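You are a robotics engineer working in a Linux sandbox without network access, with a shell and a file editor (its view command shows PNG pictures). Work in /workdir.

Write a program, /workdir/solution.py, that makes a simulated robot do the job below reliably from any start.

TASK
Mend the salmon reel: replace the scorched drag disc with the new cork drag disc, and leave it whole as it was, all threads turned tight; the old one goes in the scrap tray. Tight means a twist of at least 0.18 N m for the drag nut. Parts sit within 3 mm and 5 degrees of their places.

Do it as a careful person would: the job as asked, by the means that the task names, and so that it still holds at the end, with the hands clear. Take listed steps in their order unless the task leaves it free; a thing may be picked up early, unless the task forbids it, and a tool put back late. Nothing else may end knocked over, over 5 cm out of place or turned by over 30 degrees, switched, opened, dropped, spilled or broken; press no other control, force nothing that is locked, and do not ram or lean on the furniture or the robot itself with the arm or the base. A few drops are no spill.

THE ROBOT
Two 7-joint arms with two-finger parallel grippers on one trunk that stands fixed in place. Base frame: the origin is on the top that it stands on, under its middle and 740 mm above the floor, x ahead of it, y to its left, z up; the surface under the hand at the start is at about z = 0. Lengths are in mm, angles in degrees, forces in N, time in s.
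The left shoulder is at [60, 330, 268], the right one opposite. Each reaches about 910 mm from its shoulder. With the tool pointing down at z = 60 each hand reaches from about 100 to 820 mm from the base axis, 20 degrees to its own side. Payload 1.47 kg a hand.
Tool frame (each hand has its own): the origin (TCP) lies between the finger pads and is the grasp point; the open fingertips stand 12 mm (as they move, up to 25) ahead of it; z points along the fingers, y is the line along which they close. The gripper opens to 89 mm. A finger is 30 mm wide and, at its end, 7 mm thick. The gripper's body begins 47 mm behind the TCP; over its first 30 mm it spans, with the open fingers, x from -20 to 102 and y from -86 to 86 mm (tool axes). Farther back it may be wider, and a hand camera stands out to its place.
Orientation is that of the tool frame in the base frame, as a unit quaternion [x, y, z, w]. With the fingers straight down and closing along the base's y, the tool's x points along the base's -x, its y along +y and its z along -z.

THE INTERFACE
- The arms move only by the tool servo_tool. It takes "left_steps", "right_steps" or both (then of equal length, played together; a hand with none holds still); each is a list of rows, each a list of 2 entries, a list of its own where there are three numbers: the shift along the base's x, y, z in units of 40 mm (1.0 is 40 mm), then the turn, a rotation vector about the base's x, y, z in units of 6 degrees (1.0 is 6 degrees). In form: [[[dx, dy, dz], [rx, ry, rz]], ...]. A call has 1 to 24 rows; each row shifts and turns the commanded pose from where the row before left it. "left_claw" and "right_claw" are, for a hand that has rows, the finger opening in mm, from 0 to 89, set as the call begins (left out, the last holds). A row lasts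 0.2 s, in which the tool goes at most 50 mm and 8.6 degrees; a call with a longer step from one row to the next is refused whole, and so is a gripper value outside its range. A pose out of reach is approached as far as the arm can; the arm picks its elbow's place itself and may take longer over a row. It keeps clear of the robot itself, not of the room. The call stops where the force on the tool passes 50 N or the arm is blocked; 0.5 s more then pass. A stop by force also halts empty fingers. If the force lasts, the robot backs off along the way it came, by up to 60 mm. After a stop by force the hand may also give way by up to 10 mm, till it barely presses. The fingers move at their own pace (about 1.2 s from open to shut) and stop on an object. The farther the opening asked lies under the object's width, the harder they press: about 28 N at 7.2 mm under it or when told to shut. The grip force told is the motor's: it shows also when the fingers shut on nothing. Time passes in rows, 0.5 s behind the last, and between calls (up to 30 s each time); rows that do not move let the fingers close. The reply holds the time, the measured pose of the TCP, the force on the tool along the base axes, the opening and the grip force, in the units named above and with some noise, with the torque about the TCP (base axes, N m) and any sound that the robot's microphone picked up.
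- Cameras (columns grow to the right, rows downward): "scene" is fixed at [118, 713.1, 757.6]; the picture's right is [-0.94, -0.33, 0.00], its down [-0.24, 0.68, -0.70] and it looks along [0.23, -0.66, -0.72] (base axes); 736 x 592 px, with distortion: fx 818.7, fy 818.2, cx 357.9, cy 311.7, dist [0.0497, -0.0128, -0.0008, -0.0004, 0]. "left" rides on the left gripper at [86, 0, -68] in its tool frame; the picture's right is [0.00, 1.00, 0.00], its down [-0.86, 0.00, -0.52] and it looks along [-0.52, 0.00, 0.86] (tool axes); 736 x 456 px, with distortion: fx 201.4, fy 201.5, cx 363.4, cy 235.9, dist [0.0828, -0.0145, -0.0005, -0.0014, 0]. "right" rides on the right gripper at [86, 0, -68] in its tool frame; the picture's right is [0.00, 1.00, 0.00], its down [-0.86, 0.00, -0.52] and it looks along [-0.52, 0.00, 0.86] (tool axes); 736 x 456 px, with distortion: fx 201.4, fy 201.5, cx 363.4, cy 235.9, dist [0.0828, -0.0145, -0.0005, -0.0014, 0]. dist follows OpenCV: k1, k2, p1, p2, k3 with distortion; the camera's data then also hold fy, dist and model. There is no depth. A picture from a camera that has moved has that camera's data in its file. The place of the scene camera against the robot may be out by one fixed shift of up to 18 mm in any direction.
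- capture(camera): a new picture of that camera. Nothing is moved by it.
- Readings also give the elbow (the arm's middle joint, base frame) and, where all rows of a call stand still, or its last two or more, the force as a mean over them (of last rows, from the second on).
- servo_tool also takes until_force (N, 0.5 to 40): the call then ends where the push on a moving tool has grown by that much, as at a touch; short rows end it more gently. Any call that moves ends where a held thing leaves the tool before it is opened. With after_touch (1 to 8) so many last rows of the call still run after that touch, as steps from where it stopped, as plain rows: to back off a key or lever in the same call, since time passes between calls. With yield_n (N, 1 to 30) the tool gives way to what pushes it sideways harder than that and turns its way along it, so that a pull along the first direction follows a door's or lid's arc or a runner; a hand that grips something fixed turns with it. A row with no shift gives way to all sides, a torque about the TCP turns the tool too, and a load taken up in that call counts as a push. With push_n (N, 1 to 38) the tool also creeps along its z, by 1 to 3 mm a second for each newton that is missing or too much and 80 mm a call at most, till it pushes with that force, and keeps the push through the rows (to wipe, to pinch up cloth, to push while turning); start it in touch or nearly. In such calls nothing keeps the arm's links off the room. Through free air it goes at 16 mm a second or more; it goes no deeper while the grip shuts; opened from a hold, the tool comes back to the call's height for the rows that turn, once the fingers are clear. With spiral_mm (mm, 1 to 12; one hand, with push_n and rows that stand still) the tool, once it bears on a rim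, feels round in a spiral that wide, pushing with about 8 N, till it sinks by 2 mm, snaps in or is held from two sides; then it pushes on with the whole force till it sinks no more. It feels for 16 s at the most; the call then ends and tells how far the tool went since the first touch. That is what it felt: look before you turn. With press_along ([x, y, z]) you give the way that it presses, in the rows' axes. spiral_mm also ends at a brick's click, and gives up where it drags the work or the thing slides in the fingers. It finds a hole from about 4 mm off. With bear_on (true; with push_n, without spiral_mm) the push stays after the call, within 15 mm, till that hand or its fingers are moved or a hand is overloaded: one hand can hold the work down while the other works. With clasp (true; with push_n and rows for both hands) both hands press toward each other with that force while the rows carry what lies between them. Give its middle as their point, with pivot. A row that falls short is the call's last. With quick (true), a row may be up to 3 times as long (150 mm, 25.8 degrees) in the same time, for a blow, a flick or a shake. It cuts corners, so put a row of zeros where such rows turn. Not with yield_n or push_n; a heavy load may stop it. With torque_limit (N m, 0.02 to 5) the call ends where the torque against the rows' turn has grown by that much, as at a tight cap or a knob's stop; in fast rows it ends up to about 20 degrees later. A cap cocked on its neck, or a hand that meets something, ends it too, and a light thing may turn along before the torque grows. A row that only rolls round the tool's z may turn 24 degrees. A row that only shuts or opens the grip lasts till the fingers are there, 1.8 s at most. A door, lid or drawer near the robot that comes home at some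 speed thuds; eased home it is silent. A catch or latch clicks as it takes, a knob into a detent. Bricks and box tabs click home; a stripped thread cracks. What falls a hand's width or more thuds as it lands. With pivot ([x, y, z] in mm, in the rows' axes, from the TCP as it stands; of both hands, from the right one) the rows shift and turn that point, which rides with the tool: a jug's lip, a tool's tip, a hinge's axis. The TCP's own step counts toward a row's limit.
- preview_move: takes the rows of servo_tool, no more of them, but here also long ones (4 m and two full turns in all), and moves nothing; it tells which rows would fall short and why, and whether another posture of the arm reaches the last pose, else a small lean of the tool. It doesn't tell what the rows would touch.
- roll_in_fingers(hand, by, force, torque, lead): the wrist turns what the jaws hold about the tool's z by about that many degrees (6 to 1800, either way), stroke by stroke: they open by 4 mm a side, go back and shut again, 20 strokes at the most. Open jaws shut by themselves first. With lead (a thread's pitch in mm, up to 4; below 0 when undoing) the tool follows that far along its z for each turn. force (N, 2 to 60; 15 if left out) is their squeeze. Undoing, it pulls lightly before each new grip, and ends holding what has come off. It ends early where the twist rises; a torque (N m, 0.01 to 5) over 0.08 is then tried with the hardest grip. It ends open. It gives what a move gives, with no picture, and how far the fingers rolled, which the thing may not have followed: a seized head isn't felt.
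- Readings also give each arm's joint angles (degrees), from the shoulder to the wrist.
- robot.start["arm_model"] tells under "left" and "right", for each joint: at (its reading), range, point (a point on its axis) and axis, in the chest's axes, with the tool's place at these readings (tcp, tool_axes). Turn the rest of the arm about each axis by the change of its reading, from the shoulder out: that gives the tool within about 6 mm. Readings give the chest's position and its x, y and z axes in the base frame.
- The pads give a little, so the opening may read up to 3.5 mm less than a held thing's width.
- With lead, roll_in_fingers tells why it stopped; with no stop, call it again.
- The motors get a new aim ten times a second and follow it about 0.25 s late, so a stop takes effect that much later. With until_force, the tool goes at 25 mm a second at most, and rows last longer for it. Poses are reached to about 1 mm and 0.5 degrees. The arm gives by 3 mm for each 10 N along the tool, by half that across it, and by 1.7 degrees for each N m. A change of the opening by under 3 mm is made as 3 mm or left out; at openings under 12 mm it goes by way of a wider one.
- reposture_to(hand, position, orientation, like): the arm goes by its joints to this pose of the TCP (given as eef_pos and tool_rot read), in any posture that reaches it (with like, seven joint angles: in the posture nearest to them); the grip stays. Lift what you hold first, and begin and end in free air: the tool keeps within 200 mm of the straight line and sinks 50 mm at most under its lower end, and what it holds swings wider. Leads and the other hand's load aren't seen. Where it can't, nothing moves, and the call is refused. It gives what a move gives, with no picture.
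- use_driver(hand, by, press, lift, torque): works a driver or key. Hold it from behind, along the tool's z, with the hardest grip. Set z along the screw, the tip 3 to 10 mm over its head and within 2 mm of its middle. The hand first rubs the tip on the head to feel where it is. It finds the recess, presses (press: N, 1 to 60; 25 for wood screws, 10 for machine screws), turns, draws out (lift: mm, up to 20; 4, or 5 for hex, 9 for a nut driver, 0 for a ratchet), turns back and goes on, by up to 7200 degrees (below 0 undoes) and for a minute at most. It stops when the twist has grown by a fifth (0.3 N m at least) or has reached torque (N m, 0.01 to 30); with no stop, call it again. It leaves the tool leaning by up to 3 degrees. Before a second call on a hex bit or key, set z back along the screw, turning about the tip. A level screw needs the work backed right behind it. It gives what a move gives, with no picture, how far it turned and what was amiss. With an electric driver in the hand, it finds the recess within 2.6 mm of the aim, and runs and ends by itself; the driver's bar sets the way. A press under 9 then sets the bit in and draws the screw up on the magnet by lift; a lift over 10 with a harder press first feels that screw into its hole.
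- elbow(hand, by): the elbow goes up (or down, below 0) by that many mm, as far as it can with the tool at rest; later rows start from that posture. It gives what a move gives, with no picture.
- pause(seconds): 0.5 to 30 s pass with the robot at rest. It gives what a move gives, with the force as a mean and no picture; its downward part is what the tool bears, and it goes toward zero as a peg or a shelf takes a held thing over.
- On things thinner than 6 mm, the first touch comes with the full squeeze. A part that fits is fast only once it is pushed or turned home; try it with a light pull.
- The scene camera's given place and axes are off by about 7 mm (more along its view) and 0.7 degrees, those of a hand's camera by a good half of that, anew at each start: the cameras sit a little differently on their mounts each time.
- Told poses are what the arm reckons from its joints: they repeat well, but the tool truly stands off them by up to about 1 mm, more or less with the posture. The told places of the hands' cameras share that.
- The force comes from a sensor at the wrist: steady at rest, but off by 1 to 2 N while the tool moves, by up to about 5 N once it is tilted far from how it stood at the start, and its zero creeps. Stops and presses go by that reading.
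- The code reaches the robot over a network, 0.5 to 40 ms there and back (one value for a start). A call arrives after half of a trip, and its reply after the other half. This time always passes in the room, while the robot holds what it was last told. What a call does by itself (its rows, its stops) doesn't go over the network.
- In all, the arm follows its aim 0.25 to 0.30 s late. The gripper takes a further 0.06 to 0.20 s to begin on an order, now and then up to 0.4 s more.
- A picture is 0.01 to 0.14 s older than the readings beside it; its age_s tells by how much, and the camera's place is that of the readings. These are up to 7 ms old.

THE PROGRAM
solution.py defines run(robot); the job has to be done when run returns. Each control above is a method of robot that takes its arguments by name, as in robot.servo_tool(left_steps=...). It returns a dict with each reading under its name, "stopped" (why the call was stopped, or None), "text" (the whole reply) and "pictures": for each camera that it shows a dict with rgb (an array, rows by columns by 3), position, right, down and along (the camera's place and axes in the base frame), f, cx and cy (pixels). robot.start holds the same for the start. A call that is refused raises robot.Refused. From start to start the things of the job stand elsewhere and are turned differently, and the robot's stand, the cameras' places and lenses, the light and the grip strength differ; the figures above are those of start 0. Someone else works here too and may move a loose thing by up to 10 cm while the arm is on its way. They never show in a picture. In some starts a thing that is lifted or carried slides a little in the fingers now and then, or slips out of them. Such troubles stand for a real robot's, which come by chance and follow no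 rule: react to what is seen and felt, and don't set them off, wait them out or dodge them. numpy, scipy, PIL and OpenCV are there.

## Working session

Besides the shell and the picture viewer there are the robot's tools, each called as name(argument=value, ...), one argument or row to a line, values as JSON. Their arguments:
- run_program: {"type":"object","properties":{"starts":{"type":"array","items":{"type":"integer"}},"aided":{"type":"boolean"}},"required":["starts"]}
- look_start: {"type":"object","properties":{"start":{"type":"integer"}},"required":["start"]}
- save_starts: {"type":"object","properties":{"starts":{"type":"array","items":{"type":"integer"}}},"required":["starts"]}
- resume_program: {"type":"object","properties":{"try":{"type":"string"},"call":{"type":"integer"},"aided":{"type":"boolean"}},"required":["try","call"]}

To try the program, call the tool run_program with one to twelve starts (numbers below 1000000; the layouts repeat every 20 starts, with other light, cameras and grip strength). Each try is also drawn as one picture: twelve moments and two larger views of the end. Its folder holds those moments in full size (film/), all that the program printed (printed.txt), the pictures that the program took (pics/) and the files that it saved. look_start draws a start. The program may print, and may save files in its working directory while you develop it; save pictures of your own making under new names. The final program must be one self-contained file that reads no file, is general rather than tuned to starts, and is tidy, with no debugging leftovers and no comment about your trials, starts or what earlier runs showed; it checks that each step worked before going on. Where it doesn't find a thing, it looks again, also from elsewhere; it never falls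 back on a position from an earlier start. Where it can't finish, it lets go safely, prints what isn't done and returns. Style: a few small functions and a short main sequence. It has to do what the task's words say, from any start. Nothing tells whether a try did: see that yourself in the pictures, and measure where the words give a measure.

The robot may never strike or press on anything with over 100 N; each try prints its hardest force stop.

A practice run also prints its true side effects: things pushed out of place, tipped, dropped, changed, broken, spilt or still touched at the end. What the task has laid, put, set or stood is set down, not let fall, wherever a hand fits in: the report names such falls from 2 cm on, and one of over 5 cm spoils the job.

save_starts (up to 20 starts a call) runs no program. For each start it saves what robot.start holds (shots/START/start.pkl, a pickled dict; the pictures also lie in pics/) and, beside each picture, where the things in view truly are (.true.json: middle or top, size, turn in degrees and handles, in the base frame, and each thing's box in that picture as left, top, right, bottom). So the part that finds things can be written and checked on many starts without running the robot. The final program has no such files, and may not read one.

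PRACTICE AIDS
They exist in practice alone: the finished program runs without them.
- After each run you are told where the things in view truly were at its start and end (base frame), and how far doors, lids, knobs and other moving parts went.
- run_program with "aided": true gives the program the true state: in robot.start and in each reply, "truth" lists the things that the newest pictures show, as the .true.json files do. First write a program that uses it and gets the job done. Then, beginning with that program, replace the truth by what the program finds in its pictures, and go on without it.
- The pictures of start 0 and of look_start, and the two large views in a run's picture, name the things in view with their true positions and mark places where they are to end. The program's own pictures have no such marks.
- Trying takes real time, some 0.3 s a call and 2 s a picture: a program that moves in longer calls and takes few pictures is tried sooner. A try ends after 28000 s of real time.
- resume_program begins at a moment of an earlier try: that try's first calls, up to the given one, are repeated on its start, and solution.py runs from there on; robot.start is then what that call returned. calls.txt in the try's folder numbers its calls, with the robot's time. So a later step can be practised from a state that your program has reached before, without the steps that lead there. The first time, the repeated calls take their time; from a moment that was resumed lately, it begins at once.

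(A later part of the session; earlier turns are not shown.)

run_program(
  starts=[11,4],
  aided=true,
)

```text
start 11: the program ran to its end; ended at 152 s after 144 calls; force stops 0; side effects: none; picture: runs/015_start11/film.png
truly, at the start (base frame, mm): cork drag disc middle [235.0, 441.0, 18.0], turned -104.0 degrees; reel spool middle [160.0, 150.0, 64.0], turned -90.0 degrees; thrust collar middle [160.0, 150.0, 84.0], turned -90.0 degrees; drag nut middle [160.0, 150.0, 101.0], turned -90.0 degrees; reel scrap top [230.0, -160.0, 4.0], turned -90.0 degrees; reel leaflet middle [399.0, 216.0, 133.0], turned -89.0 degrees; scrap tray middle [230.0, -160.0, 11.0], turned -90.0 degrees; disc rest middle [235.0, 441.0, 7.0], turned -104.0 degrees
truly, at the end (base frame, mm): cork drag disc middle [235.0, 441.0, 18.0], turned -104.0 degrees; reel spool middle [160.0, 150.0, 64.0], turned -90.0 degrees; thrust collar middle [160.0, 150.0, 84.0], turned -90.0 degrees; drag nut middle [160.0, 150.0, 101.0], turned -90.0 degrees; reel scrap top [230.0, -160.0, 4.0], turned -90.0 degrees; disc rest middle [235.0, 441.0, 7.0], turned -104.0 degrees; reel leaflet middle [399.0, 216.0, 133.0], turned -89.0 degrees
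 -18, 127, -12, 93, -4] 
126   134 l travel/_move2/move                 [294.7 277.6 370.3] e[-0.8  0.1] f[ 0.1 -0.4 -0.5] t-0.01 w88.7 j[10, -45, 1, 130, 1, 95, 11] 
127   136 l travel/_move2/move                 [270.  130.3 369.9] e[-0.3  0.1] f[ 0.2 -0.2 -0.3] t-0.01 w88.7 j[14, -38, 19, 125, 12, 92, 29] 
128   136 l travel/_move2/move                 [270.  130.5 369.7] e[ 0.2 -0.3] f[ 0.  -0.2 -0.2] t-0.01 w88.7 j[14, -39, 19, 125, 12, 92, 29] 
129   137 l new/search/look                    [270.8 129.9 369.7] e[ 0.1 -0.3] f[ 0.  -0.3 -0.1] t-0.01 w88.7 j[14, -39, 19, 125, 12, 92, 29] 
130 PIC new/search/look
131   139 l travel/_move2/move                 [289.6 300.5 369.9] e[0.1 0. ] f[ 0.   0.  -0.2] t0.0 w88.7 j[10, -47, -1, 131, -1, 96, 9] 
132   140 l travel/_move2/move                 [290.3 299.8 369.5] e[0.2 0.1] f[ 0.  -0.4  0. ] t0.0 w88.7 j[10, -47, -1, 131, -1, 96, 9] 
133   141 l new/search/look                    [290.3 299.8 369.6] e[0.2 0.1] f[ 0.  -0.5 -0.2] t-0.01 w88.7 j[10, -47, -1, 131, -1, 96, 9] 
134 PIC new/search/look
   == search ('cork disc', array([233.8, 440.5,  13. ]))
135   143 l new/locate/travel                  [290.2 299.8 369.9] e[-130.5    0.2] f[ 0.1 -0.5 -0.4] t0.0 w88.7 j[52, -54, -23, 130, -19, 101, -96] 
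136   144 l travel/_move2/move                 [232.8 440.9 370.1] e[-89.6   0. ] f[0. 0. 0.] t-0.02 w88.7 j[31, -65, -26, 131, -25, 110, -79] 
137   146 l locate/travel/lift_elbow           [233.6 440.2 370.3] e[-89.6   0.1] f[-0.1 -0.2 -0.2] t-0.01 w88.7 j[-20, -52, -6, 133, -5, 99, -114] 
      > left hand out of reach, approached as far as the arm can: row 1
138   147 l travel/_move2/move                 [233.3 441.3 221.5] e[-90.1  -0.2] f[-0.1 -0.1 -0.2] t-0.01 w88.7 j[-22, -59, -8, 161, -7, 78, -115] 
139   149 l locate/_move2/move                 [233.9 440.5 222.5] e[-90.1  -0.2] f[ 0.3 -0.2 -0.3] t-0.01 w70.1 j[-22, -59, -8, 160, -7, 78, -115] 
140   150 l new/locate/look                    [233.9 440.5 222.5] e[-90.1  -0.2] f[ 0.2 -0.2 -0.2] t-0.01 w70.1 j[-22, -59, -8, 160, -7, 78, -115] 
141 PIC new/locate/look
142   151 l locate/_move2/move                 [234.7 440.4 111.3] e[-90.1   0.1] f[ 0.  -0.3 -0.4] t0.0 w70.1 j[-24, -51, -11, 176, -11, 55, -114] 
143   152 l new/locate/look                    [234.9 440.5 111.5] e[-90.1   0.2] f[ 0.1 -0.1 -0.2] t-0.01 w70.1 j[-24, -51, -11, 176, -11, 55, -114] 
144 PIC new/locate/look
   == locate ('cork disc', np.True_, array([234.3, 439.9,  13. ]))

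start 4: the program ran to its end; ended at 166 s after 152 calls; force stops 0; side effects: none; picture: runs/015_start4/film.png
truly, at the start (base frame, mm): cork drag disc middle [118.0, 171.0, 18.0], turned -122.0 degrees; reel spool middle [160.0, -50.0, 64.0], turned -90.0 degrees; drag nut middle [160.0, -50.0, 101.0], turned -90.0 degrees; reel leaflet middle [446.0, -10.0, 133.0], turned -81.0 degrees; scrap tray middle [230.0, -360.0, 11.0], turned -90.0 degrees
truly, at the end (base frame, mm): cork drag disc middle [118.0, 171.0, 18.0], turned -122.0 degrees; reel spool middle [160.0, -50.0, 64.0], turned -90.0 degrees; thrust collar middle [160.0, -50.0, 84.0], turned -90.0 degrees; drag nut middle [160.0, -50.0, 101.0], turned -90.0 degrees; reel scrap top [230.0, -360.0, 4.0], turned -90.0 degrees; disc rest middle [118.0, 171.0, 7.0], turned -122.0 degrees; reel leaflet middle [446.0, -10.0, 133.0], turned -81.0 degrees; scrap tray middle [230.0, -360.0, 11.0], turned -90.0 degrees
  369.6] e[0. 0.] f[ 0.3 -0.2  0.1] t0.0 w88.8 j[-6, -23, -32, 112, -12, 88, -36] 
134   148 l travel/_move2/move                 [294.9 277.6 370. ] e[-0.5 -0.1] f[0.1 0.3 0.3] t0.0 w88.8 j[-14, -48, 15, 130, 11, 96, -3] 
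135   150 l travel/_move2/move                 [271.2 131.2 371. ] e[-0.3  0.2] f[0.1 0.1 0.3] t-0.01 w88.8 j[-11, -46, 32, 123, 23, 98, 15] 
136   151 l search/travel/lift_elbow           [270.4 131.7 370.7] e[-0.3  0.3] f[-0.1 -0.1  0.1] t0.0 w88.8 j[40, -36, 2, 125, 1, 91, 41] 
      > left hand out of reach, approached as far as the arm can: row 1
137   152 l travel/_move2/move                 [270.2 129.1 370. ] e[ 0.1 -0.1] f[0.1 0.1 0. ] t-0.01 w88.8 j[40, -35, 3, 125, 1, 91, 42] 
138   153 l new/search/look                    [270.2 129.4 370. ] e[ 0.1 -0.1] f[0.2 0.  0. ] t-0.01 w88.8 j[40, -35, 3, 125, 1, 91, 42] 
139 PIC new/search/look
140   155 l travel/_move2/move                 [290.  298.7 369.7] e[ 0.  -0.2] f[0.  0.3 0.3] t-0.01 w88.8 j[35, -50, -15, 131, -11, 97, 24] 
141   156 l travel/_move2/move                 [290.  299.9 370.4] e[0.  0.2] f[-0.3 -0.3  0.3] t-0.01 w88.8 j[35, -49, -15, 131, -11, 98, 24] 
142   157 l new/search/look                    [290.  299.9 370.2] e[0.  0.2] f[-0.1  0.1  0.2] t-0.01 w88.8 j[35, -49, -15, 131, -11, 98, 24] 
143 PIC new/search/look
   == search ('cork disc', array([120.4, 170.9,  13. ]))
144   159 l travel/_move2/move                 [226.8 195.1 370. ] e[-36.    0.2] f[-0.1  0.2  0.1] t-0.01 w88.8 j[50, -50, -6, 133, -4, 98, 10] 
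145   160 l travel/_move2/move                 [121.7 167.8 370.7] e[-69.1  10.3] f[0.2 0.2 0.1] t0.01 w88.8 j[64, -49, 2, 130, 1, 109, -3] 
146   162 l travel/_move2/move                 [122.9 167.  221.1] e[-68.9  10.5] f[-0.1  0.2 -0.2] t0.0 w88.8 j[65, -54, 3, 158, 2, 87, -3] 
147   163 l locate/_move2/move                 [121.5 166.3 222.6] e[-69.4  10.4] f[-0.1 -0.1  0.5] t-0.01 w70.0 j[65, -54, 3, 157, 2, 87, -3] 
148   164 l new/locate/look                    [121.6 166.3 222.6] e[-69.4  10.4] f[0.  0.1 0.3] t0.0 w70.0 j[65, -54, 3, 157, 2, 87, -3] 
149 PIC new/locate/look
150   165 l locate/_move2/move                 [120.  167.4 111.7] e[-69.9  10.9] f[ 0.4  0.6 -0.3] t0.01 w70.0 j[65, -47, 5, 173, 4, 65, -4] 
151   166 l new/locate/look                    [120.1 167.5 111.8] e[-70.   10.6] f[0.  0.2 0.2] t0.0 w70.0 j[65, -47, 5, 173, 4, 65, -4] 
152 PIC new/locate/look
   == locate ('cork disc', np.True_, array([118.4, 170.9,  13. ]))
```

```bash
cd /workdir; cat dev/main.py
```

```text
"""Replace the scorched drag disc of a salmon reel.

The right hand takes the reel apart and puts it together again; the left hand
deals with the two discs. Lengths are in mm, angles in degrees, base frame.
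"""
from dataclasses import dataclass

import cv2
import numpy as np
from scipy.optimize import least_squares
from scipy.spatial.transform import Rotation

UP = np.array([0.0, 0.0, 1.0])
HIGH, LOW = 370.0, 165.0    # travelling heights: over the leaflet, over the reel
SPINDLE_TOP = 101.0
THREAD_TOP = 96.5           # underside of the nut where it meets the thread
HOLE_RING = 34.0            # radius of the ring of holes in the spool's face
STROKE = 140.0              # the wrist rolls this far to either side
TIGHT = 0.30                # N m

# Features of a picture, as weights of log red, log green and log blue.
DARK, WARM, RED, YELLOW = (-1, 0, 0), (1, 0, -1), (1, -1, 0), (0, 1, -1)


class Trouble(Exception):
    """A step cannot be done."""


@dataclass(eq=False)
class Part:
    """Heights count from the part's underside."""
    name: str
    width: float            # where the fingers take it
    seat: float             # height of its underside in the whole reel
    grip: float             # height of the fingertips on it
    face: float             # height of the mark by which it is seen


NUT = Part("drag nut", 36, 89, 9, 17)
COLLAR = Part("thrust collar", 22, 80, 2, 9)
SPOOL = Part("spool", 28, 41, 29.5, 26)
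NEW_DISC = Part("cork disc", 46, 32, 1.5, 9)
OLD_DISC = Part("scorched disc", 46, 32, 1.5, 9)
TRAY = Part("scrap tray", 90, 0, 0, 18)


# ---------------------------------------------------------------- geometry

def at(point, z):
    return np.array([point[0], point[1], z], float)


def unit(angle):
    angle = np.radians(angle)
    return np.stack([np.cos(angle), np.sin(angle), 0 * angle], -1)


def bearing(offset):
    return np.degrees(np.arctan2(offset[..., 1], offset[..., 0]))


def span(offset):
    return np.hypot(offset[..., 0], offset[..., 1])


def wrap(angle, period=360):
    return (angle + period / 2) % period - period / 2


def pointing(yaw, lean=0.0):
    """Fingers down, the camera towards `yaw`, the wrist leaning that way by `lean`."""
    return Rotation.from_euler("ZYX", [yaw, lean, 180], degrees=True)


def fingertip(opening):
    """How far the fingertips stand ahead of the tool's origin."""
    return np.sqrt(55**2 - (opening / 2 - 9)**2) - 30


# ------------------------------------------------------------------ seeing

class View:
    """A hand camera's picture, its pose corrected by `mount` (shift, turn)."""

    def __init__(self, picture, mount):
        self.picture = picture
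        axes = np.array([picture["right"], picture["down"], picture["along"]]).T
        self.origin = picture["position"] + axes @ mount[:3]
        self.axes = axes @ Rotation.from_rotvec(mount[3:], degrees=True).as_matrix()

    def pixels(self, points):
        lens = self.picture
        k1, k2, p1, p2, k3 = lens["dist"]
        local = (points - self.origin) @ self.axes
        x, y = (local[..., i] / np.maximum(local[..., 2], 1e-3) for i in (0, 1))
        r2 = np.minimum(x * x + y * y, 5)
        scale = 1 + k1 * r2 + k2 * r2**2 + k3 * r2**3
        u = x * scale + 2 * p1 * x * y + p2 * (r2 + 2 * x * x)
        v = y * scale + 2 * p2 * x * y + p1 * (r2 + 2 * y * y)
        return np.stack([lens["cx"] + lens["f"] * u, lens["cy"] + lens["fy"] * v], -1)

    def colours(self, points):
        """Log colours at a two-dimensional array of points; black outside the picture."""
        smooth = cv2.GaussianBlur(self.picture["rgb"].astype("f4"), (0, 0), 0.6)
        return np.log(cv2.remap(smooth, self.pixels(points).astype("f4"), None, cv2.INTER_LINEAR) + 8)

    def ring(self, centre, radius):
        return self.colours(centre + radius * unit(np.arange(0.0, 360, 10))[None])[0]

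    def on_level(self, point, z):
        """Where the line of sight through `point` meets the height z."""
        ray = point - self.origin
        return self.origin + ray * (z - self.origin[2]) / ray[2]


def grid(centre, half, cell):
    steps = np.arange(-half, half + cell / 2, cell)
    return centre + np.stack(np.broadcast_arrays(steps[:, None], steps[None], 0.0), -1)


def blobs(view, centre, half, feature, size, contrast, roundness=0.5):
    """Middles of the patches, `size` across, that stand out in `feature`; the clearest first."""
    cell = max(size / 40, half / 350)
    points = grid(centre, half + size, cell)
    image = view.colours(points) @ np.array(feature, "f4")
    window = np.ones((int(1.5 * size / cell) | 1,) * 2, "u1")
    image = cv2.morphologyEx(image, cv2.MORPH_TOPHAT, window)
    _, labels, stats, _ = cv2.connectedComponentsWithStats((image > contrast).astype("u1"))
    nominal = np.pi * (size / cell / 2)**2
    found = []
    for label in np.flatnonzero(stats[1:, 4] > 0.3 * nominal) + 1:
        left, top, width, height, _ = stats[label]
        box = np.s_[top:top + height, left:left + width]
        patch = np.where(labels[box] == label, image[box], 0)
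        peak = np.percentile(patch[patch > 0], 60)
        outline = cv2.convexHull(cv2.findNonZero((patch > peak / 2).astype("u1")))
        inside = points[box][cv2.fillConvexPoly(np.zeros(patch.shape, "u1"), outline, 1) > 0]
        if 0.5 < len(inside) / nominal < 1.7:
            narrow, wide = np.linalg.eigvalsh(np.cov(inside[:, :2].T))
            if narrow > roundness * wide and span(inside.mean(0) - centre) < half * 1.42:
                found.append((peak, inside.mean(0)))
    return [middle for _, middle in sorted(found, key=lambda blob: -blob[0])]


def see_spool(view, centre, half):
    """The middle of the spool's face, the bearing of its knobs and its holes, or None."""
    holes = np.array(blobs(view, centre, half + HOLE_RING, YELLOW, 15, 0.45, 0.6)).reshape(-1, 3)
    best = holes[:0]
    for a in holes:
        for b in holes[abs(span(holes - a) - 26) < 4]:
            guess = (a + b) / 2 + HOLE_RING * np.cos(np.pi / 8) * unit(bearing(b - a) + 90)
            on_ring = holes[abs(span(holes - guess) - HOLE_RING) < 5]
            if len(on_ring) > len(best):
                best, middle = on_ring, guess
    if len(best) < 4:
        return None
    for _ in range(8):
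        angles = bearing(best - middle)
        turn = np.degrees(np.angle(np.exp(8j * np.radians(angles)).sum())) / 8
        slots = turn + 45 * np.round((angles - turn) / 45)
        middle = (best - HOLE_RING * unit(slots)).mean(0)
    if span(best - middle - HOLE_RING * unit(slots)).max() > 2.5:
        return None
    lines = turn + 45.0 * np.arange(4)
    ends = view.colours(middle + 43 * unit(np.array([lines, lines + 180])))
    knobs = lines[ends[..., 2].max(0).argmin()]
    return middle, knobs, best


def see(view, part, centre, half):
    """Where the part's mark may be on the level of `centre`; the likeliest place first."""
    def warmth(point, radius):
        return np.percentile((view.ring(point, radius) - table) @ WARM, 25)

    if part is SPOOL:
        return list(see_spool(view, centre, half) or [])[:1]
    if part is TRAY:
        return blobs(view, centre, half, RED, 115, 0.35, 0.3)
    if part is NUT:
        return blobs(view, centre, half, DARK, 37, 0.4)
    table = np.median(view.colours(grid(at(view.origin, 0), 120, 10)), axis=(0, 1))
    bores = blobs(view, centre, half, DARK, 9, 0.22, 0.3)
    if part is COLLAR:
        return [p for p in bores if warmth(p, 7.5) > 0.4 > warmth(p, 18)]
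    if part is NEW_DISC:
        return [p for p in bores if min(warmth(p, 10), warmth(p, 17)) > 0.35]
    return [p for p in bores if abs(warmth(p, 10)) < 0.3]


def bare_spot(view, wish, room, allowed):
    """The allowed place nearest to `wish` with `room` of bare table all round it."""
    points = grid(wish, 330, 3)
    image = cv2.GaussianBlur(view.colours(points), (0, 0), 1)
    edges = np.hypot(*np.gradient(image, axis=(0, 1))).max(-1) > 0.05
    dark = image[..., 1] < np.percentile(image[..., 1], 70) - 0.9
    clear = 3 * cv2.distanceTransform((~edges & ~dark).astype("u1"), cv2.DIST_L2, 5)
    spots = points[(clear > room) & allowed(points)]
    return spots[span(spots - wish).argmin()] if len(spots) else None


# ------------------------------------------------------------------ moving

class Arm:
    def __init__(self, robot, side):
        self.robot, self.side = robot, side
        self.sign = 1 if side == "left" else -1
        self.base = np.array([60.0, 330.0 * self.sign, 0.0])
        self.mount = np.zeros(6)    # correction of the camera's pose
        self.reel = None            # the spindle's axis as this arm reckons it
        self.part = None            # what the fingers hold
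        self.hold = None            # the middle of its underside, in the tool's frame
        self.read(robot.start)

    def read(self, reply):
        self.pos = np.array(reply[self.side + "_eef_pos"], float)
        self.rot = Rotation.from_quat(reply[self.side + "_tool_rot"])
        self.yaw, self.lean, _ = self.rot.as_euler("ZYX", degrees=True)
        self.force = np.array(reply[self.side + "_wrist_force"], float)
        self.twist = reply[self.side + "_torque"][2]
        self.opening = reply[self.side + "_grip_width"]
        self.joints = reply[self.side + "_joint angles"]
        return reply.get("stopped")

    def heading(self, point):
        return bearing(point - self.base)

    def roll(self):
        """How far the wrist is rolled from having the camera face outwards."""
        wrist = self.sign * self.joints[6]
        return wrist + wrap(self.yaw - self.heading(self.pos) - wrist)

    def rows(self, shift=0 * UP, turn=0 * UP, step=40, swing=8, rest=0, claw=None, **options):
        """Shift and turn evenly; tells why it was stopped, if it was."""
        count = int(np.ceil(max(np.linalg.norm(shift) / step, np.linalg.norm(turn) / swing, 1)))
        rows = [[list(shift / count / 40), list(turn / count / 6)]] * count + [[[0] * 3] * 2] * rest
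        if claw is not None:
            options[self.side + "_claw"] = float(claw)
        for first in range(0, len(rows), 24):
            options[self.side + "_steps"] = rows[first:first + 24]
            stopped = self.read(self.robot.servo_tool(**options))
            if stopped:
                return stopped
        return None

    def move(self, goal, rot=None, **options):
        """In a straight line through free air."""
        turn = 0 * UP if rot is None else (rot * self.rot.inv()).as_rotvec(degrees=True)
        stopped = self.rows(goal - self.pos, turn, **options)
        if stopped or np.linalg.norm(goal - self.pos) > 6:
            raise Trouble(f"the {self.side} hand does not get to {goal.round()}")

    def feel(self, goal, force=3, step=2):
        """Slowly to `goal` or to a touch; tells how far it fell short."""
        self.rows(goal - self.pos, step=step, until_force=force)
        return np.linalg.norm(goal - self.pos)

    def grip(self, opening):
        self.rows(claw=opening)

    def rise(self, z):
        if self.pos[2] < z - 5:
            self.move(at(self.pos, z))

    def lift_elbow(self):
        if abs(self.joints[2]) > 20:
            self.read(self.robot.elbow(hand=self.side, by=150))

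    def travel(self, goal, yaw, lean=0.0):
        """Up, across and down, keeping off the arm's own base and the wrist off its stops."""
        self.rise(goal[2])
        line = np.linspace(self.pos, at(goal, self.pos[2]), 101)
        headings = self.heading(line)
        rolls = np.linspace(self.roll(), wrap(yaw - headings[-1]), 101)
        swept = abs(headings - headings[0])
        legs = int(swept[-1] // 45) + 1
        for i in [*np.searchsorted(swept, swept[-1] * np.arange(1, legs) / legs), 100]:
            reach = max(span(line[i] - self.base), 215 * (i < 100))
            via = at(self.base + reach * unit(headings[i]), line[i, 2])
            turn = headings[i] + rolls[i] - self.heading(self.pos) - self.roll()
            if abs(turn) > 90:
                self.rows(turn=(rolls[i] - self.roll()) * UP, swing=20)
            self.move(via, pointing(headings[i] + rolls[i], lean * (i == 100)))
            self.lift_elbow()
        self.move(goal, pointing(yaw, lean))

    def facing(self, point):
        """Yaw and lean with which the hand gets down to `point`."""
        reach = span(point - self.base)
        if 175 < reach < 660:
            return -90.0 * self.sign, 0.0
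        return self.heading(point), np.degrees(np.arcsin((np.clip(reach, 215, 645) - reach) / 247))

    def look(self):
        self.rows(rest=1)
        return View(self.robot.capture(camera=self.side)["pictures"][self.side], self.mount)

    def holds(self, part):
        """Whether the fingers are (still) stopped by this part."""
        if self.part is part and not -4 < self.opening - part.width < 2.5:
            self.part = None
        return self.part is part

    def close_on(self, part, underside):
        self.grip(part.width - 12)
        self.part, self.hold = part, self.rot.inv().apply(underside - self.pos)
        return self.holds(part)

    def let_go(self, margin=12):
        self.grip(self.part.width + margin)
        self.part = None

    def take(self, part, underside):
        """From straight above, turned as the hand is; tells whether it has the part."""
        goal = underside + part.grip * UP - self.rot.apply(UP) * fingertip(part.width)
        self.move(goal + 26 * UP, claw=part.width + 16)
        if self.feel(goal, 4, 3) > 3.5:
            return False
        self.move(at(goal, max(goal[2], self.pos[2])))
        return self.close_on(part, underside)

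    def carried_to(self, underside):
        """Where the tool is when the held part's underside is at this place."""
        return underside - self.rot.apply(self.hold)

    def set_down(self, place, margin=12):
        """Lower the held part till it bears, and let go; tells whether it got there."""
        goal = self.carried_to(place)
        self.move(goal + 24 * UP)
        self.feel(goal - 6 * UP)
        if not self.holds(self.part):
            return False
        self.let_go(margin)
        return True


# ------------------------------------------------------------------ the job

class Job:
    def __init__(self, robot):
        self.left, self.right = Arm(robot, "left"), Arm(robot, "right")
        self.place = {}     # where each loose thing last lay: the middle of its underside
        self.spots = {}     # where the parts are put aside
        self.knobs = 90.0   # bearing of the spool's knobs
        self.waits = {self.left: np.array([320.0, 420.0, HIGH]),
                      self.right: np.array([320.0, -420.0, HIGH])}

    def stand_by(self, arm):
        if arm.pos[2] < HIGH - 20 and span(arm.pos - arm.base) > 560:
            arm.travel(at(arm.reel, arm.pos[2]), *arm.facing(arm.reel))
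        arm.travel(self.waits[arm], 0)

    # Finding things

    def search(self, arm, part):
        """Look over the table until two lookouts agree on where the part is."""
        level = part.face + (part.seat if arm.reel is None and part is SPOOL else 0)
        level += 13 * (part is NEW_DISC)
        seen = []
        for x, y in (270, 130), (290, 300), (250, 20), (330, 450), (230, 220), (250, -100):
            arm.travel(np.array([x, y * arm.sign, HIGH]), 0)
            found = see(arm.look(), part, at(arm.pos, level) - [30, 0, 0], 420)
            for point in found:
                if any(span(point - other) < 18 for other in seen):
                    self.place[part] = point - part.face * UP
                    return
            seen += found
        raise Trouble(f"the {part.name} is nowhere to be seen")

    def calibrate(self, arm):
        """Find the spindle's axis and the camera's true pose from the holes in the spool."""
        centre = at(self.place[SPOOL], SPOOL.seat + SPOOL.face)
        sights = []
        for roll, z in (0, 215), (-100, 175), (0, 145), (100, 175), (50, 200), (-50, 200), (0, 180):
            arm.travel(at(centre, z), arm.heading(centre) + roll)
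            view = arm.look()
            found = see_spool(view, centre, 40)
            if found:
                centre, self.knobs, holes = found
                sights.append((view, view.pixels(holes), bearing(holes - centre)))
            if len(sights) == 4:
                break
        else:
            raise Trouble("the holes of the spool cannot be made out")

        def misfit(x):
            errors = [x[:3] / 20, x[3:6] / 2]
            for view, pixels, angles in sights:
                slots = self.knobs + 45 * np.round((angles - self.knobs) / 45) + x[8]
                holes = at(x[6:8], centre[2]) + HOLE_RING * unit(slots)
                errors.append((View(view.picture, x[:6]).pixels(holes) - pixels).ravel())
            return np.concatenate(errors)

        fit = least_squares(misfit, np.r_[arm.mount, centre[:2], 0], loss="soft_l1", f_scale=0.2)
        if np.median(abs(fit.fun)) > 0.5:
            raise Trouble("the views of the spool do not agree")
        arm.mount, arm.reel = fit.x[:6], at(fit.x[6:8], 0)
        self.place[SPOOL] = at(arm.reel, SPOOL.seat)

    def survey(self):
        left, right = self.left, self.right
        for arm in left, right:
            arm.rise(HIGH)
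        self.stand_by(right)
        self.search(left, SPOOL)
        self.calibrate(left)
        self.stand_by(left)
        self.calibrate(right)
        self.search(right, TRAY)
        self.waits[right][1] = min(-420, self.place[TRAY][1] - 250)
        self.stand_by(right)
        view = right.look()
        wish = at(self.place[TRAY], 0) + [30, -160, 0]

        def allowed(points):
            reach = span(points - right.base)
            free = (reach > 280) & (reach < 520) & (points[..., 1] < right.reel[1] - 200)
            for other in self.spots.values():
                free &= span(points - other) > 100
            return free

        for part, room in (SPOOL, 80), (NUT, 60), (COLLAR, 60):
            self.spots[part] = bare_spot(view, wish, room, allowed)
            if self.spots[part] is None:
                raise Trouble(f"there is no room to put the {part.name} aside")

    def locate(self, arm, part):
        """Look at a loose part from two heights and end above it; tells whether it is there."""
        sights = []
        for z in 200, 90:
            mark = self.place[part] + part.face * UP
            yaw, lean = arm.facing(mark)
            above = mark + z * UP - 24 * pointing(yaw, lean).apply(UP) * [1, 1, 0]
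            if not sights or span(above - arm.pos) > 25:
                arm.travel(at(above, max(above[2], LOW)), yaw, lean)
            arm.move(above, pointing(yaw, lean), claw=max(part.width + 16, 70))
            view = arm.look()
            found = see(view, part, mark, 12 if sights else 130)
            if not found:
                return False
            sights.append((view, min(found, key=lambda point: span(point - mark))))
            self.place[part] = sights[-1][1] - part.face * UP
        (far, a), (near, b) = sights
        levels = np.array([0.0, 13.0] if part is NEW_DISC else [0.0]) + part.face
        gaps = [span(far.on_level(a, z) - near.on_level(b, z)) for z in levels]
        mark = near.on_level(b, levels[np.argmin(gaps)])
        self.place[part] = mark - part.face * UP
        if part is SPOOL:
            self.knobs = (see_spool(near, mark, 12) or (mark, self.knobs))[1]
        return min(gaps) < 6

    # Handling parts

    def spool_yaw(self, point):
        """The yaw at which the fingers go down between the spool's knobs."""
        middle = np.clip(90, self.right.heading(point) - 75, self.right.heading(point) + 75)
        return middle + wrap(self.knobs - middle, 180)

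    def fetch(self, arm, part):
        for _ in range(5):
            if part not in self.place or not self.locate(arm, part):
                arm.rise(LOW)
                self.search(arm, part)
                continue
            place = self.place[part]
            if part is SPOOL:
                arm.rows(turn=(wrap(self.spool_yaw(place) - arm.heading(place)) - arm.roll()) * UP, swing=20)
            if part is NUT:     # a first grip, crosswise, sets it in the middle of the hand
                across = -np.copysign(90, arm.roll()) * UP
                arm.rows(turn=across, swing=20)
                if arm.take(part, place):
                    place = arm.pos + arm.rot.apply(arm.hold * [1, 0, 1])
                    arm.let_go(16)
                arm.rise(70)
                arm.rows(turn=-across, swing=20)
            arm.take(part, place)
            arm.rise(LOW)
            if arm.holds(part):
                return
        raise Trouble(f"the {part.name} cannot be picked up")

    def put_aside(self, arm, part):
        spot = self.spots[part]
        arm.travel(at(spot, LOW), *arm.facing(spot))
        if arm.holds(part):
            arm.set_down(spot)
        self.place[part] = spot
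        arm.rise(LOW)

    def lift_off(self, arm, part, yaw):
        """Draw a part up off the spindle."""
        for _ in range(3):
            arm.travel(at(arm.reel, LOW), yaw)
            if arm.take(part, at(arm.reel, part.seat)):
                arm.feel(arm.carried_to(at(arm.reel, SPINDLE_TOP + 14)), 15, 5)
                if arm.holds(part):
                    return arm.rise(LOW)
            arm.grip(part.width + 16)
        raise Trouble(f"the {part.name} does not come off")

    def slide_on(self, arm, part, seat):
        """Bring the held part down over the spindle; tells whether it reached `seat`."""
        entry, home = (arm.carried_to(at(arm.reel, z)) for z in (SPINDLE_TOP, seat))
        arm.move(entry + 8 * UP)
        arm.move(entry + 6 * UP)
        arm.feel(entry - 7 * UP, 3, 1.5)
        if arm.pos[2] > entry[2] - 2.3 and arm.holds(part):
            arm.rows(rest=1, push_n=8, spiral_mm=5, press_along=[0, 0, -1])
        if arm.pos[2] > entry[2] - 2.3:
            return False
        for force in 7, 12, 18:
            if arm.pos[2] < home[2] + 2:
                break
            arm.feel(at(arm.pos, home[2] - 3) + 0.15 * arm.force * [1, 1, 0], force, 3)
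        return arm.pos[2] < home[2] + 3 and arm.holds(part)

    def fit(self, arm, part, seat):
        """Fetch a part and bring it down on the spindle as far as `seat`."""
        for _ in range(4):
            self.fetch(arm, part)
            yaw = arm.heading(arm.reel) + STROKE if part is NUT else -90 * arm.sign
            arm.travel(at(arm.reel, LOW + 10), yaw, arm.lean)
            if arm.holds(part) and self.slide_on(arm, part, seat):
                return
            arm.rise(LOW)
            if arm.holds(part):
                self.put_aside(arm, part)
        raise Trouble(f"the {part.name} does not go onto the spindle")

    # The nut

    def regrip_nut(self, roll):
        """Open, wind the wrist back to `roll` and take the nut again."""
        arm = self.right
        z = NUT.seat + 12 + fingertip(NUT.width)
        arm.grip(NUT.width + 14)
        arm.rows(turn=(roll - arm.roll()) * UP, swing=23.5)
        arm.lift_elbow()
        arm.move(at(arm.reel, z), pointing(arm.heading(arm.reel) + roll))
        if not arm.close_on(NUT, at(arm.reel, THREAD_TOP)):
            raise Trouble("the drag nut is not between the fingers")

    def unscrew(self):
        arm = self.right
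        for _ in range(16):
            self.regrip_nut(-STROKE)
            start = arm.pos[2]
            arm.rows(turn=2 * STROKE * UP, swing=23.5, push_n=4, press_along=[0, 0, 1])
            if arm.pos[2] > start + 2.2 and arm.feel(arm.pos + 15 * UP, 7, 1.5) < 4 and arm.holds(NUT):
                return arm.rise(LOW)
        raise Trouble("the drag nut does not come off")

    def screw_down(self):
        """Run the nut down and pull it tight; tells whether it got tight."""
        arm = self.right
        for _ in range(24):
            if arm.roll() < 30 - STROKE:
                self.regrip_nut(STROKE)
            turn = -(arm.roll() + STROKE) * UP
            if arm.rows(turn=turn, swing=12, push_n=4, torque_limit=0.1):
                for step in range(10):
                    arm.rows(turn=-2.5 * UP, rest=3)
                    if arm.twist > TIGHT:
                        return True
                    if step > 2 and arm.twist < 0.07:
                        break
        return False

    def nut_top(self):
        """Feel how high the nut stands."""
        arm = self.right
        arm.let_go(14)
        arm.move(at(arm.reel, LOW - 10))
        arm.grip(14)
        arm.feel(at(arm.reel, 128), 3, 1.5)
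        top = arm.pos[2] - fingertip(14)
        arm.rise(LOW)
        return top

    # The steps

    def remove_nut(self):
        arm = self.right
        arm.travel(at(arm.reel, LOW), arm.heading(arm.reel) - STROKE)
        arm.move(at(arm.reel, 142), claw=NUT.width + 16)
        if arm.feel(at(arm.reel, 126), 4, 3) > 4:
            raise Trouble("the fingers do not get round the drag nut")
        self.unscrew()
        self.put_aside(arm, NUT)

    def remove_collar(self):
        self.lift_off(self.right, COLLAR, 90)
        self.put_aside(self.right, COLLAR)

    def remove_spool(self):
        """Lift the spool, and pull the old disc from its underside if it clings there."""
        left, right = self.left, self.right
        right.travel(at(right.reel, LOW), 90)
        found = see_spool(right.look(), at(right.reel, SPOOL.seat + SPOOL.face), 12)
        self.knobs = found[1] if found else self.knobs
        self.lift_off(right, SPOOL, self.spool_yaw(right.reel))
        for arm, y in (right, -50), (left, 130):
            arm.travel(np.array([350, y, HIGH + 20]), 0)
            arm.move(arm.pos, Rotation.from_euler("x", 90 * arm.sign, degrees=True), swing=6)
        underside = right.pos + right.rot.apply(right.hold)
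        left.move(underside + [0, 38, 0], claw=OLD_DISC.width + 14)
        left.feel(underside + [0, 14, 0])
        left.move(left.pos + [0, 3, 0])
        left.close_on(OLD_DISC, left.pos - [0, 25, 0])
        left.feel(left.pos + [0, 15, 0], 25)
        left.move(at(left.pos + [0, 90, 0], left.pos[2]))
        for arm in left, right:
            arm.move(arm.pos, pointing(0), swing=6)
        right.travel(at(right.reel, LOW + 10), 90)
        self.put_aside(right, SPOOL)
        self.stand_by(right)

    def scrap_old_disc(self):
        arm = self.left
        arm.travel(at(arm.reel, 200), -90)
        if not arm.holds(OLD_DISC):
            self.lift_off(arm, OLD_DISC, -90)
        for _ in range(3):
            tray = self.place[TRAY]
            arm.travel(at(tray, 200), *arm.facing(tray))
            found = see(arm.look(), TRAY, at(tray, TRAY.face), 130)
            if not found:
                raise Trouble("the scrap tray is gone")
            self.place[TRAY] = at(found[0], 0)
            if span(found[0] - tray) < 15:
                break
        if not arm.holds(OLD_DISC) or not arm.set_down(at(self.place[TRAY], 4), 5):
            raise Trouble("the scorched disc was lost on the way")
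        arm.rise(LOW)
        if not see(arm.look(), OLD_DISC, at(self.place[TRAY], 4 + OLD_DISC.face), 30):
            print("The scorched disc cannot be made out in the tray.")
        arm.travel(at(arm.reel, LOW), -90)

    def fit_new_disc(self):
        self.fit(self.left, NEW_DISC, NEW_DISC.seat)
        self.left.let_go()
        self.stand_by(self.left)

    def refit(self, part):
        self.fit(self.right, part, part.seat)
        self.right.let_go()
        self.right.rise(LOW)

    def refit_nut(self):
        self.fit(self.right, NUT, THREAD_TOP)
        if not self.screw_down():
            raise Trouble("the drag nut does not get tight")
        if abs(self.nut_top() - NUT.seat - 23) > 2.5:
            raise Trouble("the drag nut is tight but not at its place")

    def withdraw(self):
        """Set down whatever is still held, and take the hands clear."""
        for arm in self.left, self.right:
            try:
                if arm.part and arm.holds(arm.part):
                    arm.feel(at(arm.pos, 20), 4, 4)
                    arm.let_go()
                arm.rise(260)
            except (Trouble, arm.robot.Refused) as trouble:
                print(f"The {arm.side} hand is not clear: {trouble}")


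def run(robot):
    job = Job(robot)
    steps = [
        ("find the reel and the tray", job.survey),
        ("take off the drag nut", job.remove_nut),
        ("take off the thrust collar", job.remove_collar),
        ("take off the spool", job.remove_spool),
        ("put the scorched disc in the tray", job.scrap_old_disc),
        ("fit the cork disc", job.fit_new_disc),
        ("put back the spool", lambda: job.refit(SPOOL)),
        ("put back the thrust collar", lambda: job.refit(COLLAR)),
        ("screw the drag nut tight", job.refit_nut),
    ]
    for done, (_, step) in enumerate(steps):
        try:
            step()
        except (Trouble, robot.Refused) as trouble:
            print(f"Stopped: {trouble}. Not done: {'; '.join(name for name, _ in steps[done:])}.")
            break
    else:
        print("The reel is mended.")
    job.withdraw()
```

```bash
cd /workdir; cat dev/hook.py; cat dev/b.sh; cat dev/x1.py; ls runs
```

```text
# ===== development hook =====
import pickle, sys, traceback
np.set_printoptions(suppress=True, precision=1, linewidth=250)
_run = run
class Proxy:
    def __init__(s, robot):
        s.r = robot; s.start = robot.start; s.Refused = robot.Refused; s.n = 0; s.T = {}
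    def __getattr__(s, name):
        def call(**kw):
            f = sys._getframe(1); names = []
            while f and f.f_code.co_name != 'run':
                if f.f_code.co_name not in ('rows', '<lambda>'): names.append(f.f_code.co_name)
                f = f.f_back
            tag = '/'.join(names[::-1][-3:])
            try: rep = getattr(s.r, name)(**kw)
            except s.Refused as e:
                print('REFUSED', tag, name, kw, e); raise
            s.n += 1
            side = kw.get('hand') or kw.get('camera') or ('left' if 'left_steps' in kw else 'right')
            if name == 'capture':
                p = dict(rep['pictures'][side]); p['rgb'] = cv2.imencode('.png', p['rgb'])[1]
                arm = getattr(s.job, side, None)
                pickle.dump({'pic': p, 'truth': rep.get('truth'), 'mount': arm and arm.mount, 'pos': arm and arm.pos, 'rot': arm and arm.rot.as_quat()}, open(f"{s.n:03d}_{side[0]}_{names[::-1][-2] if len(names)>1 else ''}.pkl", 'wb'))
                print(f'{s.n:3d} PIC {tag}')
            else:
                e = Rotation.from_quat(rep[side + '_tool_rot']).as_euler('ZYX', degrees=True)
                st = (rep['stopped'] or '').split('): ')[-1][:40]
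                print(f"{s.n:3d} {rep['time']:5.0f} {side[0]} {tag:34s} {np.array(rep[side+'_eef_pos'])} e{e[:2]} f{np.array(rep[side+'_wrist_force'])} t{rep[side+'_torque'][2]} w{rep[side+'_grip_width']} j{np.round(rep[side+'_joint angles']).astype(int).tolist()} {st}")
                for l in rep['text'].split('\n'):
                    if l and not l.startswith(('left_', 'right_', 'chest', 'time', 'stopped')) and 'joints allow' not in l: print('      >', l[:250])
            for t in rep.get('truth') or []:
                if 'centre' in t and name == 'capture':
                    c = np.r_[t['centre'], t['tilt']]
                    if t['name'] not in s.T or np.abs(s.T[t['name']] - c).max() > 1.5:
                        print('      TRUTH', t['name'], c[:3], 'yaw', t['yaw'], 'tilt', t['tilt']); s.T[t['name']] = c
            return rep
        return call
def _watch(cls, name, show):
    old = getattr(cls, name)
    def new(self, *a, **k):
        r = old(self, *a, **k); print('   ==', name, show(self, r, *a)); return r
    setattr(cls, name, new)
_watch(Job, 'calibrate', lambda j, r, arm: (arm.mount.round(2).tolist(), arm.reel.round(2).tolist(), j.knobs))
_watch(Job, 'search', lambda j, r, arm, p: (p.name, j.place.get(p)))
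_watch(Job, 'locate', lambda j, r, arm, p: (p.name, r, j.place.get(p)))
_watch(Job, 'survey', lambda j, r: {k.name: v for k, v in j.spots.items()})
_watch(Job, 'slide_on', lambda j, r, arm, p, seat: (p.name, r, (arm.pos + arm.rot.apply(arm.hold) - at(arm.reel, seat))))
_watch(Job, 'nut_top', lambda j, r: r)
_init = Job.__init__
def _init2(self, robot): _init(self, robot); robot.job = self
Job.__init__ = _init2
_move = Arm.move
def _move2(self, goal, *a, **k):
    _move(self, goal, *a, **k)
    f = sys._getframe(1).f_code.co_name
    if self.part is not None and (f == 'travel' or f == 'rise' and self.pos[2] < 200): self.robot.capture(camera=self.side)
if HELD_PICS: Arm.move = _move2
def run(robot):
    _run(Proxy(robot))
#!/bin/sh
# build: main + hook (+ extra)
cd /workdir; (cat dev/main.py; echo "HELD_PICS = ${HELD:-1}"; cat dev/hook.py $1) > solution.py; python3 -c "import ast;ast.parse(open('/workdir/solution.py').read())"
def run(robot):
    j = Job(Proxy(robot)); L, R = j.left, j.right
    j.survey()
    R.travel(at(R.reel, LOW), 90)
    for g in ([0,0,-10],[5,-3,0],[0,0,-20]):
        goal = at(R.reel, LOW) + g
        R.move(goal); print('ERR', (R.pos-goal).round(2))
        for k in range(2): R.rows(rest=1); print('ERR rest', (R.pos-goal).round(2))
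        for k in range(3): R.move(goal); print('ERR', (R.pos-goal).round(2))
    R.rise(LOW)
    R.travel(at(j.spots[SPOOL], LOW), 90); R.move(at(R.pos, 54)); R.rise(LOW)
    R.travel(at(R.reel, LOW), 90)
    j.stand_by(R)
    j.search(L, NEW_DISC); j.locate(L, NEW_DISC)
002_start0
003_start0
004_start0
005_start0
006_start0
007_start0
008_start0
009_start0
010_start0
011_start13
012_start13
013_start13
014_start11
015_start11
015_start4
```

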